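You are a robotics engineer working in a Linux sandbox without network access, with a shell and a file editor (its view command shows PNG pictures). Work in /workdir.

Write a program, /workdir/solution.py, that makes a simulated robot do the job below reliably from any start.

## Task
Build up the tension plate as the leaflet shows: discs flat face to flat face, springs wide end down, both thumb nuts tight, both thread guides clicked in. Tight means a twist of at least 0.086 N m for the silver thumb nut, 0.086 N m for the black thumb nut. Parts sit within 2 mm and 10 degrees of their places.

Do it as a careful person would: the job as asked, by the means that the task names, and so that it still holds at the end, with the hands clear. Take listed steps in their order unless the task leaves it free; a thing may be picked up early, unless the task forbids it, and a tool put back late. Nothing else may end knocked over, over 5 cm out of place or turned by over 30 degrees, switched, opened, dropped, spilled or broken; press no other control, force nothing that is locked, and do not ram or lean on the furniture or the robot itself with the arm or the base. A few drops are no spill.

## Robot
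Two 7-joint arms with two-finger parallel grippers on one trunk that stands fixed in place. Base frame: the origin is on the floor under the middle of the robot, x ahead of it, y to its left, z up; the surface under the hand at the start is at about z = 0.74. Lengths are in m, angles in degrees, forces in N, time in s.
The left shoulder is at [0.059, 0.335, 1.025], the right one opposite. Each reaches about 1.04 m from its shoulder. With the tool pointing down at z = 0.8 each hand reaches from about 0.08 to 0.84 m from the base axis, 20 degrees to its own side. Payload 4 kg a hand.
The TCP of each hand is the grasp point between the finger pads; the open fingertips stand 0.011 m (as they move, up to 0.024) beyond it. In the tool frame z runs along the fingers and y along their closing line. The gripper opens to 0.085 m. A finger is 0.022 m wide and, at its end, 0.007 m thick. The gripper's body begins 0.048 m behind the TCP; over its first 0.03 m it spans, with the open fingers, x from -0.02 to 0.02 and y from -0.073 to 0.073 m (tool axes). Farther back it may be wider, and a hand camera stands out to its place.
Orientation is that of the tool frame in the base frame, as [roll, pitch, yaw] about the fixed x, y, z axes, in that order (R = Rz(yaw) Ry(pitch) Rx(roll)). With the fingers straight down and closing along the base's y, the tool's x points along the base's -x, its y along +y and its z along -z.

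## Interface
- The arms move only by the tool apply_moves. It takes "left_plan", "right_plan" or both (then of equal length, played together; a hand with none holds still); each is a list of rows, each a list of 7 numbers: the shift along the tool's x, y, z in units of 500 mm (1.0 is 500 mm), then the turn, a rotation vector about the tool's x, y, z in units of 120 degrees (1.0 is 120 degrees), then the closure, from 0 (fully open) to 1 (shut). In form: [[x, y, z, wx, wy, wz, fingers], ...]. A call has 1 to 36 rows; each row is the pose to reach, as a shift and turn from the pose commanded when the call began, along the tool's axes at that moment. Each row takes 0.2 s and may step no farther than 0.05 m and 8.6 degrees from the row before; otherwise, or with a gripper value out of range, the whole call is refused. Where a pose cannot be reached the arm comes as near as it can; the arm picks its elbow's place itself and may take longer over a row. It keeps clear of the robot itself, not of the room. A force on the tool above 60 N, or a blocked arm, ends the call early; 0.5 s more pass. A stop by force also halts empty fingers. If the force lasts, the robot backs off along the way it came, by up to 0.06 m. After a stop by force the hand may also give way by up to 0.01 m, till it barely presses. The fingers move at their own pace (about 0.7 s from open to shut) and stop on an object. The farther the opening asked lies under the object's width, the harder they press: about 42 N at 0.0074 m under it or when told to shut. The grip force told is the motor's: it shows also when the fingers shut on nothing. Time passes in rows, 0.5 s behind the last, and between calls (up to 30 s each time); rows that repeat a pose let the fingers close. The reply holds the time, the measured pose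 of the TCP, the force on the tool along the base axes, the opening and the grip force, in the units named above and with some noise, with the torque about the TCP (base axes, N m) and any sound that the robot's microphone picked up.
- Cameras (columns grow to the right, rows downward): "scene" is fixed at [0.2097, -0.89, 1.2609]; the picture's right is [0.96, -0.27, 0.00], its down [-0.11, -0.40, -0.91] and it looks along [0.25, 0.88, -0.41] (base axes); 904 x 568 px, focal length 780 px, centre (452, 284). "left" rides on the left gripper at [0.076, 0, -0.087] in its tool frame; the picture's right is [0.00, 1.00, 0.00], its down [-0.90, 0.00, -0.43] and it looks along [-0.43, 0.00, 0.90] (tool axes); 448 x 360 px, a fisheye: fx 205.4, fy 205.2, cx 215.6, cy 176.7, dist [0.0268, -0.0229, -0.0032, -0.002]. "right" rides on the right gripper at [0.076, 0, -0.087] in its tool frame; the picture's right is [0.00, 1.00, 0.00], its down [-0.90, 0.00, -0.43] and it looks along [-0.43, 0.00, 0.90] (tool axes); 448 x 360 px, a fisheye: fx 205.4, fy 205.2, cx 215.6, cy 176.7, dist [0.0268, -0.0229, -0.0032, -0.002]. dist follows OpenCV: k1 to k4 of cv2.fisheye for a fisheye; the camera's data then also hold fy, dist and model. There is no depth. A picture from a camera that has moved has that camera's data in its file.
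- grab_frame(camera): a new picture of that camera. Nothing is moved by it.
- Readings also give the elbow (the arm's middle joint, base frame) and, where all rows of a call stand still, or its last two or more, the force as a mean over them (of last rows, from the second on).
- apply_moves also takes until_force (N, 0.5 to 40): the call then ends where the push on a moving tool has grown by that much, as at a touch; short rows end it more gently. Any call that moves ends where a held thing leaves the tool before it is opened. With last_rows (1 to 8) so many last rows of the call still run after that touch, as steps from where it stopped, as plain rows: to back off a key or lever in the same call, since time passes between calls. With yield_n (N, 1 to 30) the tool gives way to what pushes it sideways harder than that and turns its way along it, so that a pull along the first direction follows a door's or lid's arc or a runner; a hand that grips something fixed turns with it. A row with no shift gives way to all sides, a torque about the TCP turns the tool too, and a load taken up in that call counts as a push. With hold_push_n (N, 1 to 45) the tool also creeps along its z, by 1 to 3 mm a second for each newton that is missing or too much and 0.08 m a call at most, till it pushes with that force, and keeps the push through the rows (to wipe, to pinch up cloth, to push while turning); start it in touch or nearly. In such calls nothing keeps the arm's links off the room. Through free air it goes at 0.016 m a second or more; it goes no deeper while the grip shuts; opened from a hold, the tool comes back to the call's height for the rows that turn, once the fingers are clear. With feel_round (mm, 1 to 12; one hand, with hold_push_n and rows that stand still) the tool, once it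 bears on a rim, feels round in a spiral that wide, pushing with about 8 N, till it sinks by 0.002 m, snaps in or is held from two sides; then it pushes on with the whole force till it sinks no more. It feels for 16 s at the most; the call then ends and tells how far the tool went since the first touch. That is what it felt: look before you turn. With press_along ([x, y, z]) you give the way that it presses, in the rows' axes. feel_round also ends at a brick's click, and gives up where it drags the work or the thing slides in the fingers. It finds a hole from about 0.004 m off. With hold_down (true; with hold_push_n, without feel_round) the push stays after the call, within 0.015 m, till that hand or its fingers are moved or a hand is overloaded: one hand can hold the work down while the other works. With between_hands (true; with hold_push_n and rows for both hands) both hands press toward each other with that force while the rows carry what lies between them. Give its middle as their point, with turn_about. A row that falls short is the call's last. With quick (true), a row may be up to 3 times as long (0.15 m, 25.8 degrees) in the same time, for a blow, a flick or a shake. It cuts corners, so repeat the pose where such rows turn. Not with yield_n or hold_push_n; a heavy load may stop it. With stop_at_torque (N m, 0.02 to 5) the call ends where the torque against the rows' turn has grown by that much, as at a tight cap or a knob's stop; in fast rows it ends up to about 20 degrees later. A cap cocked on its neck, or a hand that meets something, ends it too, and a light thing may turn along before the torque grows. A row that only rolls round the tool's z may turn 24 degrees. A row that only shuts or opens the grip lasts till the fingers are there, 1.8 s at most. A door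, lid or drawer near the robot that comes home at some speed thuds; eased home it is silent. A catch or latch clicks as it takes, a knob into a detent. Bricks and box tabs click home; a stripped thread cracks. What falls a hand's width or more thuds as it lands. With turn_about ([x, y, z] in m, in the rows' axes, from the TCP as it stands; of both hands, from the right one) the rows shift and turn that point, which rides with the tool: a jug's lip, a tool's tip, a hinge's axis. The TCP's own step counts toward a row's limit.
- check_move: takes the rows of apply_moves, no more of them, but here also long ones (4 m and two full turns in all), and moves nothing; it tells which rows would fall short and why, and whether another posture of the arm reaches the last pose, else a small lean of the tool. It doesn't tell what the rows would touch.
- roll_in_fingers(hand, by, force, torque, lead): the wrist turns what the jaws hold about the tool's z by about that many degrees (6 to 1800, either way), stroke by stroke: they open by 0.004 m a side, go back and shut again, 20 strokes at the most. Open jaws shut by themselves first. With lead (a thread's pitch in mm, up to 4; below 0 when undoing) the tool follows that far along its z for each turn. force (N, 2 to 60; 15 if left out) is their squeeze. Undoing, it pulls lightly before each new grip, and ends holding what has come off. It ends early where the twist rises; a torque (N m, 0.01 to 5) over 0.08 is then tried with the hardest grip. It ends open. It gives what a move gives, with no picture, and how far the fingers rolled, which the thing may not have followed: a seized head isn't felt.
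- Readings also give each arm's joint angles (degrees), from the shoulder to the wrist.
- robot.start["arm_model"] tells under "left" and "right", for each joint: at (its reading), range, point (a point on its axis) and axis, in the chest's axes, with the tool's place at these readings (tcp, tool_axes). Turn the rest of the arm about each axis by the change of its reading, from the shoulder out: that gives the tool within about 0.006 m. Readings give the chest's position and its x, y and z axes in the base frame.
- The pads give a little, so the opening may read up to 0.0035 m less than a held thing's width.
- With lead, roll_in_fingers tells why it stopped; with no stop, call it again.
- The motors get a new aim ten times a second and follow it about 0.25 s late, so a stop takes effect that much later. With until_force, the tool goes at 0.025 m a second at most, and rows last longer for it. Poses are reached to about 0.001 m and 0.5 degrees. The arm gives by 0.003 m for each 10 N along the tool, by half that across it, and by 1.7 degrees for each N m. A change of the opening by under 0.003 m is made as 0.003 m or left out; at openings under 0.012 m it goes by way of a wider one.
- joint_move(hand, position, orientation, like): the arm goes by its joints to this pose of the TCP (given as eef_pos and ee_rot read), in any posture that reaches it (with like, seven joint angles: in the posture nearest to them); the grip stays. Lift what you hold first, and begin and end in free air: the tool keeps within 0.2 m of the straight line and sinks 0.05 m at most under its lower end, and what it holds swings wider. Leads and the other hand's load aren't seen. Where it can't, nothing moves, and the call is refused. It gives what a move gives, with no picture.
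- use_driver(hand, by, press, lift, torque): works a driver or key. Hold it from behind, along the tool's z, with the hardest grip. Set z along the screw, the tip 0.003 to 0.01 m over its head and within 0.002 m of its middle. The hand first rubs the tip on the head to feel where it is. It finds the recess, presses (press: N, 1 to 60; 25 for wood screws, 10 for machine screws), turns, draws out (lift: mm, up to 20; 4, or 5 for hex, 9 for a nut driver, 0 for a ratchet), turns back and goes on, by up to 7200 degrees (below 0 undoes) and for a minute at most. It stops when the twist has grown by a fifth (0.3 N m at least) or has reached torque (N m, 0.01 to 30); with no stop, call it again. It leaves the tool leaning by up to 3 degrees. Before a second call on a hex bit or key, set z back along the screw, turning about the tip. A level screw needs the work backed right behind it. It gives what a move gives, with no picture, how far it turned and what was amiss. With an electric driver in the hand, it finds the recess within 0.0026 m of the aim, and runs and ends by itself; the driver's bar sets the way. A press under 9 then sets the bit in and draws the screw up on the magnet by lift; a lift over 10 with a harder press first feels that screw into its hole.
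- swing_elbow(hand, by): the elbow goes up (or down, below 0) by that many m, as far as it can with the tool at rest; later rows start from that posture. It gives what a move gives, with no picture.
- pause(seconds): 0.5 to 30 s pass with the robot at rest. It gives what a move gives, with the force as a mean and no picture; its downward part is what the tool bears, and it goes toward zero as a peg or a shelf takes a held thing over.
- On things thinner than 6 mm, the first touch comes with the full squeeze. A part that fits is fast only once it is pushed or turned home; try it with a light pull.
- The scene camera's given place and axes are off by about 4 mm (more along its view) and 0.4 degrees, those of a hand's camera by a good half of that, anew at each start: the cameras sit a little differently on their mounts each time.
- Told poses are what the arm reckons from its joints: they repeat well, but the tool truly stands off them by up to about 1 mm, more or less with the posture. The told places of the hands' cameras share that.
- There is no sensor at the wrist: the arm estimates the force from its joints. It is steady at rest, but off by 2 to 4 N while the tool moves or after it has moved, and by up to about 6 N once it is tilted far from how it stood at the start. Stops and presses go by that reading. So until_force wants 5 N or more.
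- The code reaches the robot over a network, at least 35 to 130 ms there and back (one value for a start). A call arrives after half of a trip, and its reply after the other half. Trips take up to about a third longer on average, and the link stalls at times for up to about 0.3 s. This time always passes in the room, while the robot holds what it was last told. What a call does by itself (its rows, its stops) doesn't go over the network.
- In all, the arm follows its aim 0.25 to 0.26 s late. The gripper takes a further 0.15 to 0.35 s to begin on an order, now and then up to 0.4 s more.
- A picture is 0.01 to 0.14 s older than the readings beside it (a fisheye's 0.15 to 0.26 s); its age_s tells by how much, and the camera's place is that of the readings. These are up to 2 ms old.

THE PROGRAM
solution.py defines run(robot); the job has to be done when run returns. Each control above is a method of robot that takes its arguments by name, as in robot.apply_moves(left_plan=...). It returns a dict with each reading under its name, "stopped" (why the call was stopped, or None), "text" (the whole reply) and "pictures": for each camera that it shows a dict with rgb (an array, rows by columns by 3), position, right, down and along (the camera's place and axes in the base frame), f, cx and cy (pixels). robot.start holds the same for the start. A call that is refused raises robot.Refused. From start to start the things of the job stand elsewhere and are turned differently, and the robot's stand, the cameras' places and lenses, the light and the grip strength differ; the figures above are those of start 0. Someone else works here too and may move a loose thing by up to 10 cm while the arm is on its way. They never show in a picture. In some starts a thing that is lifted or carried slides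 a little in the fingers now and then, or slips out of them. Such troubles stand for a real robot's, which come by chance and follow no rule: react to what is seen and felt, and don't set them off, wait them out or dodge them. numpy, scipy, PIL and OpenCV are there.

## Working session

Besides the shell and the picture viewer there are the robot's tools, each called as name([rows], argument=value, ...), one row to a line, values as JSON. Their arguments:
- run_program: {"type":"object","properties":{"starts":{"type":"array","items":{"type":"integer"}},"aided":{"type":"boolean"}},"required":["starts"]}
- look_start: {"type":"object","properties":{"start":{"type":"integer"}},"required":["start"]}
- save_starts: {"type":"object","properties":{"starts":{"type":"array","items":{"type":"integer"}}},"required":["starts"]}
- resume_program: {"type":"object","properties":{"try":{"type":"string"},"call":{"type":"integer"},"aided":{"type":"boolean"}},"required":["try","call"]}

Start 0 reads:
time: 0.0
left_eef_pos: [0.5072, 0.195, 1.0271]
left_ee_rot: [180.0, -0.1, 180.0]
left_force: [0.0, 0.0, 0.0]
left_wrist_torque: [0.0, 0.0, 0.0]
left_width: 0.0853
left_grip_force: 0.1
left_joint angles: [-13.0, 30.5, -49.3, 80.2, 22.9, 79.8, 143.5]
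left_elbow: [0.2621, 0.384, 1.3899]
right_eef_pos: [0.4395, -0.1355, 1.1163]
right_ee_rot: [-180.0, 0.0, -180.0]
right_force: [0.0, 0.0, 0.0]
right_wrist_torque: [0.0, 0.0, 0.0]
right_width: 0.0853
right_grip_force: 0.1
right_joint angles: [5.3, 18.2, -31.7, 74.6, 9.4, 89.8, 144.3]
right_elbow: [0.1881, -0.3239, 1.426]
chest position: [-0.0, -0.0, 1.0247]
chest axes: [[1.0, 0.0, 0.0], [0.0, 1.0, 0.0], [0.0, 0.0, 1.0]]
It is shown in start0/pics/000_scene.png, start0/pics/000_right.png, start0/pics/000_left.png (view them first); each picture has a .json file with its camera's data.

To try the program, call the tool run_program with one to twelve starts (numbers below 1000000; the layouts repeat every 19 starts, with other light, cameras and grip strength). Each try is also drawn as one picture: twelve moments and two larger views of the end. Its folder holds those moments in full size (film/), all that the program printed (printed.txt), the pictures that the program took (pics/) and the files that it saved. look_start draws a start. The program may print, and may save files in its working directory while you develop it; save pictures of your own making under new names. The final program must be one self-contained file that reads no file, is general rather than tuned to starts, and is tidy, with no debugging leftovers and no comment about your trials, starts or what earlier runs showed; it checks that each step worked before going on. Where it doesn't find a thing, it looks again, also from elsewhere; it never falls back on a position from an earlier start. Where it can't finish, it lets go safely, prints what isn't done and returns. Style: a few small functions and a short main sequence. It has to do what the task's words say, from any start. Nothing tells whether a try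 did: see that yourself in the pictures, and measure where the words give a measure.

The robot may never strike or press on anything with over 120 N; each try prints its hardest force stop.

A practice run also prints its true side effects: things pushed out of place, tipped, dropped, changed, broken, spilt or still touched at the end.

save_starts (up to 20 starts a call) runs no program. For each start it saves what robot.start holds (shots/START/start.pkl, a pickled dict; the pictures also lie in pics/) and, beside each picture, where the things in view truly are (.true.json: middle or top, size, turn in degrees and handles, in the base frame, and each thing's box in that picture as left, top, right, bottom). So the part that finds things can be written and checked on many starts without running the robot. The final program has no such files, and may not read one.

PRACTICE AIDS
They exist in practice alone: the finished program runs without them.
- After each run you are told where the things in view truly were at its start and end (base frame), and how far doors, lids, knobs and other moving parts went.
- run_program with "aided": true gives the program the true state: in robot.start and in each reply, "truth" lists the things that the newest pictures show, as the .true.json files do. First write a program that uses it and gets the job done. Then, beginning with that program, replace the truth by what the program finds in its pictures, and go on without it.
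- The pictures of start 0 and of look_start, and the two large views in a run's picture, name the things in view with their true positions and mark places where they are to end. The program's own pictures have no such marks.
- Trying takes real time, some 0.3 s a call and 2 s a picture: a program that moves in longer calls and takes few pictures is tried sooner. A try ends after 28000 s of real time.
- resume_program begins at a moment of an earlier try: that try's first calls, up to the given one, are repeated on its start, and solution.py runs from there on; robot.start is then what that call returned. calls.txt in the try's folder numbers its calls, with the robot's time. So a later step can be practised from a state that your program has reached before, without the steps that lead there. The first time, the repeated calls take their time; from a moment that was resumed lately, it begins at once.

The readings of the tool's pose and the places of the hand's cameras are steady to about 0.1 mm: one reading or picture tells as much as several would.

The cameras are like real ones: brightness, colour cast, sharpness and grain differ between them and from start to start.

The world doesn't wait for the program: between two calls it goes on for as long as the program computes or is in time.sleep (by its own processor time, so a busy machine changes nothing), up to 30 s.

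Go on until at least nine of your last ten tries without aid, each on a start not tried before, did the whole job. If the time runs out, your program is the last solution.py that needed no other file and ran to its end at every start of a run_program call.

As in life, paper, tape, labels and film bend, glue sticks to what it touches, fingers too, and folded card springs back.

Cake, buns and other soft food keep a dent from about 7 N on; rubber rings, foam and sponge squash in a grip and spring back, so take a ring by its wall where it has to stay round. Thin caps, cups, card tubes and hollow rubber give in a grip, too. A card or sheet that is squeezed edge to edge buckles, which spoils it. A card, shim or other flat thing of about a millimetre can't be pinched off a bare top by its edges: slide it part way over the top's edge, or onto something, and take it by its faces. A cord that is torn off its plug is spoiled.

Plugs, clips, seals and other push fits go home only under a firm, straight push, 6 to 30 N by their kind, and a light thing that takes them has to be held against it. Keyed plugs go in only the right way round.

```bash
cd /workdir; ls -laR . | head -50; cat start0/pics/*.json; nproc; free -g; python3 -V
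```

```text
.:
total 16
drwxr-xr-x  4 agent agent 4096 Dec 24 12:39 .
drwxr-xr-x 22 root  root  4096 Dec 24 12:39 ..
drwxr-xr-x  2 agent agent 4096 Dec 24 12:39 pics
drwxr-xr-x  3 agent agent 4096 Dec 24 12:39 start0

./pics:
total 8
drwxr-xr-x 2 agent agent 4096 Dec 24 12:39 .
drwxr-xr-x 4 agent agent 4096 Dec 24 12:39 ..

./start0:
total 12
drwxr-xr-x 3 agent agent 4096 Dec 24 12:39 .
drwxr-xr-x 4 agent agent 4096 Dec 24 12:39 ..
drwxr-xr-x 2 agent agent 4096 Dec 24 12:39 pics

./start0/pics:
total 1128
drwxr-xr-x 2 agent agent   4096 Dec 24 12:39 .
drwxr-xr-x 3 agent agent   4096 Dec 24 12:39 ..
-rw-r--r-- 1 agent agent    273 Jan  1  1970 000_left.json
-rw-r--r-- 1 agent agent 273856 Jan  1  1970 000_left.png
-rw-r--r-- 1 agent agent    269 Jan  1  1970 000_right.json
-rw-r--r-- 1 agent agent 208429 Jan  1  1970 000_right.png
-rw-r--r-- 1 agent agent    196 Jan  1  1970 000_scene.json
-rw-r--r-- 1 agent agent 647698 Jan  1  1970 000_scene.png
{"position": [0.4314, 0.1959, 1.1134], "right": [-0.0018, 1.0, -0.0004], "down": [0.9031, 0.0019, 0.4293], "along": [0.4293, 0.0004, -0.9031], "f": 205.4, "cx": 215.6, "cy": 176.7, "fy": 205.2, "dist": [0.0268, -0.0229, -0.0032, -0.002], "model": "fisheye", "age_s": 0.213}{"position": [0.3634, -0.1349, 1.2047], "right": [-0.0014, 1.0, -0.0], "down": [0.9024, 0.0012, 0.431], "along": [0.431, 0.0006, -0.9024], "f": 205.4, "cx": 215.6, "cy": 176.7, "fy": 205.2, "dist": [0.0268, -0.0229, -0.0032, -0.002], "model": "fisheye", "age_s": 0.194}{"position": [0.2097, -0.89, 1.2609], "right": [0.962, -0.2729, 0.0], "down": [-0.1123, -0.3959, -0.9114], "along": [0.2487, 0.8768, -0.4115], "f": 780.3, "cx": 452.0, "cy": 284.0, "age_s": 0.034}2
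               total        used        free      shared  buff/cache   available
Mem:               3           0           3           0           0           3
Swap:              0           0           0
Python 3.13.15
```

View /workdir/start0/pics/000_scene.png

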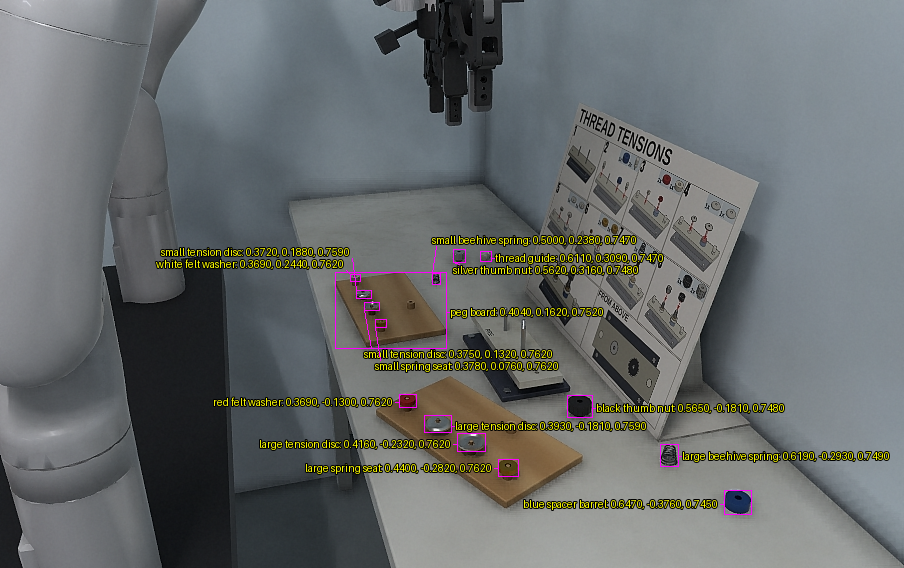

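View /workdir/start0/pics/000_right.png

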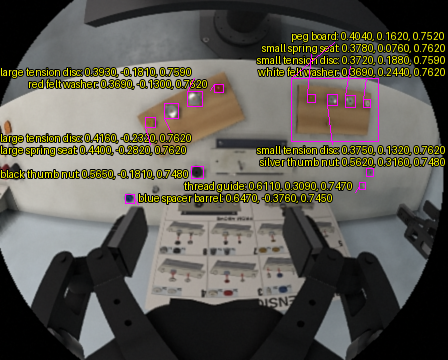

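View /workdir/start0/pics/000_left.png

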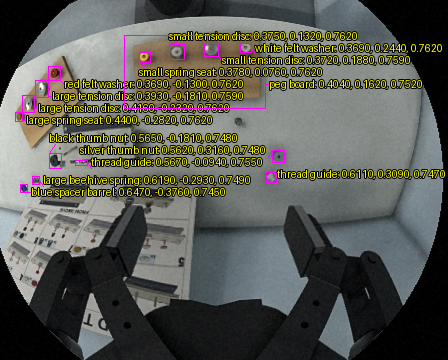

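save_starts(starts=[0,1,2,3,4,5,6,7,8,9,10,11,12,13,14,15,16,17,18])

```text
shots/0: start.pkl, pics/000_scene.true.json, pics/000_right.true.json, pics/000_left.true.json
shots/1: start.pkl, pics/000_scene.true.json, pics/000_right.true.json, pics/000_left.true.json
shots/2: start.pkl, pics/000_scene.true.json, pics/000_right.true.json, pics/000_left.true.json
shots/3: start.pkl, pics/000_scene.true.json, pics/000_right.true.json, pics/000_left.true.json
shots/4: start.pkl, pics/000_scene.true.json, pics/000_right.true.json, pics/000_left.true.json
shots/5: start.pkl, pics/000_scene.true.json, pics/000_right.true.json, pics/000_left.true.json
shots/6: start.pkl, pics/000_scene.true.json, pics/000_right.true.json, pics/000_left.true.json
shots/7: start.pkl, pics/000_scene.true.json, pics/000_right.true.json, pics/000_left.true.json
shots/8: start.pkl, pics/000_scene.true.json, pics/000_right.true.json, pics/000_left.true.json
shots/9: start.pkl, pics/000_scene.true.json, pics/000_right.true.json, pics/000_left.true.json
shots/10: start.pkl, pics/000_scene.true.json, pics/000_right.true.json, pics/000_left.true.json
shots/11: start.pkl, pics/000_scene.true.json, pics/000_right.true.json, pics/000_left.true.json
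shots/12: start.pkl, pics/000_scene.true.json, pics/000_right.true.json, pics/000_left.true.json
shots/13: start.pkl, pics/000_scene.true.json, pics/000_right.true.json, pics/000_left.true.json
shots/14: start.pkl, pics/000_scene.true.json, pics/000_right.true.json, pics/000_left.true.json
shots/15: start.pkl, pics/000_scene.true.json, pics/000_right.true.json, pics/000_left.true.json
shots/16: start.pkl, pics/000_scene.true.json, pics/000_right.true.json, pics/000_left.true.json
shots/17: start.pkl, pics/000_scene.true.json, pics/000_right.true.json, pics/000_left.true.json
shots/18: start.pkl, pics/000_scene.true.json, pics/000_right.true.json, pics/000_left.true.json
```

```bash
cd /workdir; ls -la shots/0 shots/0/pics; cat shots/0/pics/000_scene.true.json; echo; cat shots/0/pics/000_left.true.json; echo; python3 -c "
import pickle
d=pickle.load(open('shots/0/start.pkl','rb'))
for k,v in d.items():
    if k=='pictures':
        for c,p in v.items(): print(c,{a:(b if a!='rgb' else b.shape) for a,b in p.items()})
    else: print(k,':',v)
"; pip list 2>/dev/null
```

```text
shots/0:
total 2468
drwxr-xr-x  3 agent agent    4096 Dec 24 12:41 .
drwxr-xr-x 21 agent agent    4096 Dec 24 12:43 ..
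drwxr-xr-x  2 agent agent    4096 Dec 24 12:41 pics
-rw-r--r--  1 agent agent 2512898 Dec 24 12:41 start.pkl

shots/0/pics:
total 1100
drwxr-xr-x 2 agent agent   4096 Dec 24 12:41 .
drwxr-xr-x 3 agent agent   4096 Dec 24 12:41 ..
-rw-r--r-- 1 agent agent    273 Jan  1  1970 000_left.json
-rw-r--r-- 1 agent agent 261193 Jan  1  1970 000_left.png
-rw-r--r-- 1 agent agent   2809 Jan  1  1970 000_left.true.json
-rw-r--r-- 1 agent agent    269 Jan  1  1970 000_right.json
-rw-r--r-- 1 agent agent 188019 Jan  1  1970 000_right.png
-rw-r--r-- 1 agent agent   2773 Jan  1  1970 000_right.true.json
-rw-r--r-- 1 agent agent    196 Jan  1  1970 000_scene.json
-rw-r--r-- 1 agent agent 639124 Jan  1  1970 000_scene.png
-rw-r--r-- 1 agent agent   2839 Jan  1  1970 000_scene.true.json
{"time_s": 0.0, "things": [{"name": "white felt washer", "centre": [0.369, 0.244, 0.762], "size": [0.015, 0.015, 0.005], "yaw": 93.0, "tilt": 0, "foot_top_z": [0.76, 0.765], "box": [350, 274, 360, 281]}, {"name": "small tension disc", "centre": [0.372, 0.188, 0.759], "size": [0.023, 0.022, 0.004], "yaw": 93.0, "tilt": 180, "foot_top_z": [0.757, 0.762], "box": [356, 290, 371, 298]}, {"name": "small tension disc", "centre": [0.375, 0.132, 0.762], "size": [0.023, 0.022, 0.004], "yaw": 93.0, "tilt": 0, "foot_top_z": [0.76, 0.764], "box": [364, 302, 379, 310]}, {"name": "small spring seat", "centre": [0.378, 0.076, 0.762], "size": [0.015, 0.015, 0.005], "yaw": 93.0, "tilt": 0, "foot_top_z": [0.76, 0.765], "box": [375, 319, 386, 327]}, {"name": "small beehive spring", "centre": [0.5, 0.238, 0.747], "size": [0.015, 0.015, 0.014], "yaw": -151.0, "tilt": 0, "foot_top_z": [0.74, 0.754], "box": [432, 273, 440, 284]}, {"name": "blue spacer barrel", "centre": [0.647, -0.376, 0.745], "size": [0.024, 0.024, 0.01], "yaw":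 -175.0, "tilt": 0, "foot_top_z": [0.74, 0.75], "box": [724, 490, 751, 514]}, {"name": "red felt washer", "centre": [0.369, -0.13, 0.762], "size": [0.02, 0.02, 0.005], "yaw": 115.0, "tilt": 0, "foot_top_z": [0.76, 0.765], "box": [399, 394, 416, 407]}, {"name": "large tension disc", "centre": [0.393, -0.181, 0.759], "size": [0.03, 0.029, 0.004], "yaw": 115.0, "tilt": 180, "foot_top_z": [0.757, 0.762], "box": [424, 415, 451, 432]}, {"name": "large tension disc", "centre": [0.416, -0.232, 0.762], "size": [0.03, 0.029, 0.004], "yaw": 115.0, "tilt": 0, "foot_top_z": [0.76, 0.764], "box": [457, 433, 485, 451]}, {"name": "large spring seat", "centre": [0.44, -0.282, 0.762], "size": [0.02, 0.02, 0.005], "yaw": 115.0, "tilt": 0, "foot_top_z": [0.76, 0.765], "box": [498, 459, 518, 476]}, {"name": "large beehive spring", "centre": [0.619, -0.293, 0.749], "size": [0.019, 0.019, 0.018], "yaw": -65.0, "tilt": 0, "foot_top_z": [0.74, 0.758], "box": [660, 444, 678, 466]}, {"name": "silver thumb nut", "centre": [0.562, 0.316, 0.748], "size": [0.021, 0.021, 0.017], "yaw": -129.0, "tilt": 0, "foot_top_z": [0.74, 0.757], "box": [453, 249, 465, 262]}, {"name": "thread guide", "centre": [0.611, 0.309, 0.747], "size": [0.013, 0.013, 0.026], "yaw": -135.0, "tilt": 90, "foot_top_z": [0.74, 0.753], "box": [480, 251, 491, 261]}, {"name": "black thumb nut", "centre": [0.565, -0.181, 0.748], "size": [0.028, 0.028, 0.017], "yaw": 149.0, "tilt": 0, "foot_top_z": [0.74, 0.757], "box": [567, 395, 592, 417]}, {"name": "thread guide", "centre": [0.567, -0.094, 0.755], "size": [0.013, 0.013, 0.026], "yaw": -104.0, "tilt": 90, "foot_top_z": [0.748, 0.761]}, {"name": "peg board", "centre": [0.404, 0.162, 0.752], "size": [0.22, 0.116, 0.025], "yaw": -87.0, "tilt": 0, "foot_top_z": [0.74, 0.765], "box": [335,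 272, 446, 348]}]}
{"time_s": 0.0, "things": [{"name": "white felt washer", "centre": [0.369, 0.244, 0.762], "size": [0.015, 0.015, 0.005], "yaw": 93.0, "tilt": 0, "foot_top_z": [0.76, 0.765], "box": [240, 43, 251, 52]}, {"name": "small tension disc", "centre": [0.372, 0.188, 0.759], "size": [0.023, 0.022, 0.004], "yaw": 93.0, "tilt": 180, "foot_top_z": [0.757, 0.762], "box": [204, 43, 218, 56]}, {"name": "small tension disc", "centre": [0.375, 0.132, 0.762], "size": [0.023, 0.022, 0.004], "yaw": 93.0, "tilt": 0, "foot_top_z": [0.76, 0.764], "box": [169, 44, 184, 59]}, {"name": "small spring seat", "centre": [0.378, 0.076, 0.762], "size": [0.015, 0.015, 0.005], "yaw": 93.0, "tilt": 0, "foot_top_z": [0.76, 0.765], "box": [139, 52, 150, 62]}, {"name": "small beehive spring", "centre": [0.5, 0.238, 0.747], "size": [0.015, 0.015, 0.014], "yaw": -151.0, "tilt": 0, "foot_top_z": [0.74, 0.754]}, {"name": "blue spacer barrel", "centre": [0.647, -0.376, 0.745], "size": [0.024, 0.024, 0.01], "yaw": -175.0, "tilt": 0, "foot_top_z": [0.74, 0.75], "box": [20, 184, 27, 192]}, {"name": "red felt washer", "centre": [0.369, -0.13, 0.762], "size": [0.02, 0.02, 0.005], "yaw": 115.0, "tilt": 0, "foot_top_z": [0.76, 0.765], "box": [48, 66, 60, 80]}, {"name": "large tension disc", "centre": [0.393, -0.181, 0.759], "size": [0.03, 0.029, 0.004], "yaw": 115.0, "tilt": 180, "foot_top_z": [0.757, 0.762], "box": [35, 80, 48, 97]}, {"name": "large tension disc", "centre": [0.416, -0.232, 0.762], "size": [0.03, 0.029, 0.004], "yaw": 115.0, "tilt": 0, "foot_top_z": [0.76, 0.764], "box": [22, 95, 34, 112]}, {"name": "large spring seat", "centre": [0.44, -0.282, 0.762], "size": [0.02, 0.02, 0.005], "yaw": 115.0, "tilt": 0, "foot_top_z": [0.76, 0.765], "box": [15, 112, 22, 121]}, {"name": "large beehive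 spring", "centre": [0.619, -0.293, 0.749], "size": [0.019, 0.019, 0.018], "yaw": -65.0, "tilt": 0, "foot_top_z": [0.74, 0.758], "box": [32, 176, 39, 184]}, {"name": "silver thumb nut", "centre": [0.562, 0.316, 0.748], "size": [0.021, 0.021, 0.017], "yaw": -129.0, "tilt": 0, "foot_top_z": [0.74, 0.757], "box": [272, 150, 284, 162]}, {"name": "thread guide", "centre": [0.611, 0.309, 0.747], "size": [0.013, 0.013, 0.026], "yaw": -135.0, "tilt": 90, "foot_top_z": [0.74, 0.753], "box": [266, 172, 276, 182]}, {"name": "black thumb nut", "centre": [0.565, -0.181, 0.748], "size": [0.028, 0.028, 0.017], "yaw": 149.0, "tilt": 0, "foot_top_z": [0.74, 0.757], "box": [49, 153, 61, 168]}, {"name": "thread guide", "centre": [0.567, -0.094, 0.755], "size": [0.013, 0.013, 0.026], "yaw": -104.0, "tilt": 90, "foot_top_z": [0.748, 0.761], "box": [75, 160, 87, 165]}, {"name": "peg board", "centre": [0.404, 0.162, 0.752], "size": [0.22, 0.116, 0.025], "yaw": -87.0, "tilt": 0, "foot_top_z": [0.74, 0.765], "box": [124, 35, 265, 108]}]}
stopped : None
text : time: 0.0
left_eef_pos: [0.5072, 0.195, 1.0271]
left_ee_rot: [180.0, -0.1, 180.0]
left_force: [0.0, 0.0, 0.0]
left_wrist_torque: [0.0, 0.0, 0.0]
left_width: 0.0853
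left_grip_force: 0.1
left_joint angles: [-13.0, 30.5, -49.3, 80.2, 22.9, 79.8, 143.5]
left_elbow: [0.2621, 0.384, 1.3899]
right_eef_pos: [0.4395, -0.1355, 1.1163]
right_ee_rot: [-180.0, 0.0, -180.0]
right_force: [0.0, 0.0, 0.0]
right_wrist_torque: [0.0, 0.0, 0.0]
right_width: 0.0853
right_grip_force: 0.1
right_joint angles: [5.3, 18.2, -31.7, 74.6, 9.4, 89.8, 144.3]
right_elbow: [0.1881, -0.3239, 1.426]
chest position: [-0.0, -0.0, 1.0247]
chest axes: [[1.0, 0.0, 0.0], [0.0, 1.0, 0.0], [0.0, 0.0, 1.0]]
time : 0.0
left_eef_pos : [0.5072, 0.195, 1.0271]
left_ee_rot : [180.0, -0.1, 180.0]
left_force : [0.0, 0.0, 0.0]
left_wrist_torque : [0.0, 0.0, 0.0]
left_width : 0.0853
left_grip_force : 0.1
left_joint angles : [-13.0, 30.5, -49.3, 80.2, 22.9, 79.8, 143.5]
left_elbow : [0.2621, 0.384, 1.3899]
right_eef_pos : [0.4395, -0.1355, 1.1163]
right_ee_rot : [-180.0, 0.0, -180.0]
right_force : [0.0, 0.0, 0.0]
right_wrist_torque : [0.0, 0.0, 0.0]
right_width : 0.0853
right_grip_force : 0.1
right_joint angles : [5.3, 18.2, -31.7, 74.6, 9.4, 89.8, 144.3]
right_elbow : [0.1881, -0.3239, 1.426]
chest position : [-0.0, -0.0, 1.0247]
chest axes : [[1.0, 0.0, 0.0], [0.0, 1.0, 0.0], [0.0, 0.0, 1.0]]
scene {'position': array([ 0.2097, -0.89  ,  1.2609]), 'right': array([ 0.962 , -0.2729,  0.    ]), 'down': array([-0.1123, -0.3959, -0.9114]), 'along': array([ 0.2487,  0.8768, -0.4115]), 'f': 780.3, 'cx': 452.0, 'cy': 284.0, 'age_s': 0.034, 'rgb': (568, 904, 3)}
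right {'position': array([ 0.3634, -0.1349,  1.2047]), 'right': array([-0.0014,  1.    , -0.    ]), 'down': array([0.9024, 0.0012, 0.431 ]), 'along': array([ 4.310e-01,  6.000e-04, -9.024e-01]), 'f': 205.4, 'cx': 215.6, 'cy': 176.7, 'fy': 205.2, 'dist': array([ 0.0268, -0.0229, -0.0032, -0.002 ]), 'model': 'fisheye', 'age_s': 0.194, 'rgb': (360, 448, 3)}
left {'position': array([0.4314, 0.1959, 1.1134]), 'right': array([-1.8e-03,  1.0e+00, -4.0e-04]), 'down': array([0.9031, 0.0019, 0.4293]), 'along': array([ 4.293e-01,  4.000e-04, -9.031e-01]), 'f': 205.4, 'cx': 215.6, 'cy': 176.7, 'fy': 205.2, 'dist': array([ 0.0268, -0.0229, -0.0032, -0.002 ]), 'model': 'fisheye', 'age_s': 0.213, 'rgb': (360, 448, 3)}
arm_model : {'left': {'at': [-12.96, 30.45, -49.35, 80.16, 22.95, 79.79, 143.52], 'range': [[-175.0, 175.0], [-126.0, 126.0], [-175.0, 175.0], [2.0, 145.0], [-175.0, 175.0], [-117.0, 117.0], [-175.0, 175.0]], 'point': [[0.06, 0.33, -0.1284], [0.0588, 0.3352, 0.0], [0.1613, 0.3654, 0.1814], [0.262, 0.3843, 0.3652], [0.4238, 0.2574, 0.3305], [0.5076, 0.1953, 0.3117], [0.5072, 0.1951, 0.1442]], 'axis': [[0.0, 0.0, -1.0], [-0.2243, 0.9745, 0.0], [0.4939, 0.1137, 0.8621], [0.4912, 0.7816, -0.3845], [0.7913, -0.5849, -0.1781], [0.5943, 0.8042, -0.001], [-0.0013, -0.0002, -1.0]], 'slides': [False, False, False, False, False, False, False], 'tcp': [0.5071, 0.1951, 0.0022], 'tool_axes': [[-1.0, -0.0004, 0.0013], [-0.0004, 1.0, -0.0002], [-0.0013, -0.0002, -1.0]]}, 'right': {'at': [5.33, 18.16, -31.68, 74.55, 9.42, 89.84, 144.27], 'range': [[-175.0, 175.0], [-126.0, 126.0], [-175.0, 175.0], [2.0, 145.0], [-175.0, 175.0], [-117.0, 117.0], [-175.0, 175.0]], 'point': [[0.06, -0.33, -0.1284], [0.0605, -0.3354, 0.0], [0.1264, -0.3356, 0.1999], [0.188, -0.3244, 0.4009], [0.3535, -0.1976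, 0.4014], [0.4394, -0.1356, 0.4011], [0.4393, -0.1354, 0.2336]], 'axis': [[0.0, 0.0, 1.0], [-0.0928, 0.9957, 0.0], [-0.3103, -0.0289, -0.9502], [-0.5758, 0.801, 0.1637], [-0.8117, -0.584, 0.0025], [-0.584, 0.8117, -0.0001], [-0.0003, -0.0001, 1.0]], 'slides': [False, False, False, False, False, False, False], 'tcp': [0.4394, -0.1354, 0.0916], 'tool_axes': [[-1.0, 0.0, -0.0003], [0.0, 1.0, 0.0001], [0.0003, 0.0001, -1.0]]}}
```

View /workdir/shots/0/pics/000_scene.png

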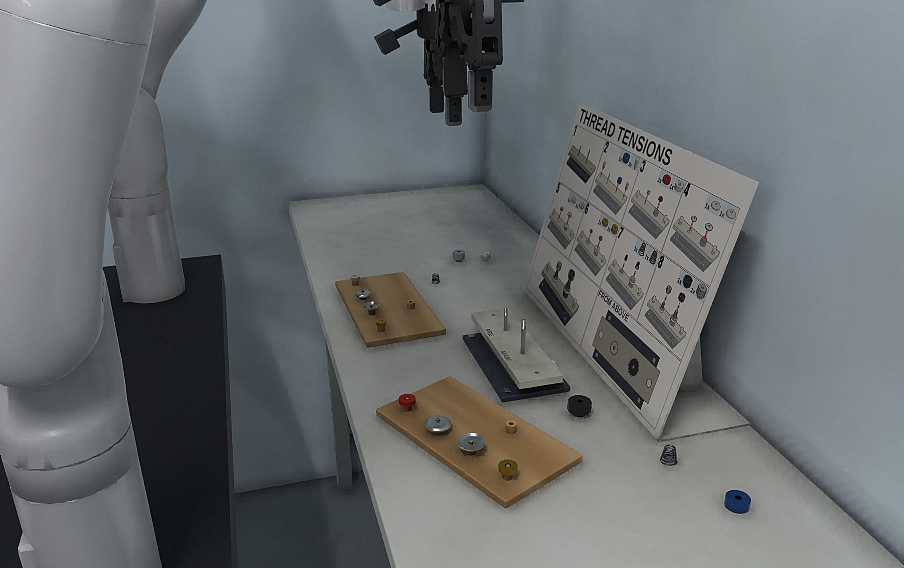

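```bash
cd /workdir; mkdir -p v; python3 -c "
import cv2,numpy as np
im=cv2.imread('shots/0/pics/000_scene.png')
cv2.imwrite('v/a.png',cv2.resize(im[90:450,500:780],None,fx=4,fy=4,interpolation=cv2.INTER_CUBIC))
cv2.imwrite('v/b.png',cv2.resize(im[230:530,320:640],None,fx=4,fy=4,interpolation=cv2.INTER_CUBIC))
for k in range(3):
    ims=[cv2.imread(f'shots/{i}/pics/000_scene.png') for i in range(1+6*k,7+6*k)]
    cv2.imwrite(f'v/m{k}.png',np.vstack([np.hstack(ims[j:j+2]) for j in (0,2,4)]))
"; python3 -c "
import scipy,cv2,numpy,PIL;print(scipy.__version__,cv2.__version__,numpy.__version__,PIL.__version__)
"; python3 -c "import mujoco"; python3 -c "import torch"; python3 -c "import sklearn"; python3 -c "import matplotlib"; which gcc g++ cc
```

```text
1.16.1 4.12.0 2.3.5 12.3.0Traceback (most recent call last):
  File "<string>", line 1, in <module>
    import torch
ModuleNotFoundError: No module named 'torch'
Traceback (most recent call last):
  File "<string>", line 1, in <module>
    import sklearn
ModuleNotFoundError: No module named 'sklearn'
Traceback (most recent call last):
  File "<string>", line 1, in <module>
    import matplotlib
ModuleNotFoundError: No module named 'matplotlib'
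which: no gcc in (/usr/local/sbin:/usr/local/bin:/usr/sbin:/usr/bin:/sbin:/bin)
which: no g++ in (/usr/local/sbin:/usr/local/bin:/usr/sbin:/usr/bin:/sbin:/bin)
which: no cc in (/usr/local/sbin:/usr/local/bin:/usr/sbin:/usr/bin:/sbin:/bin)
```

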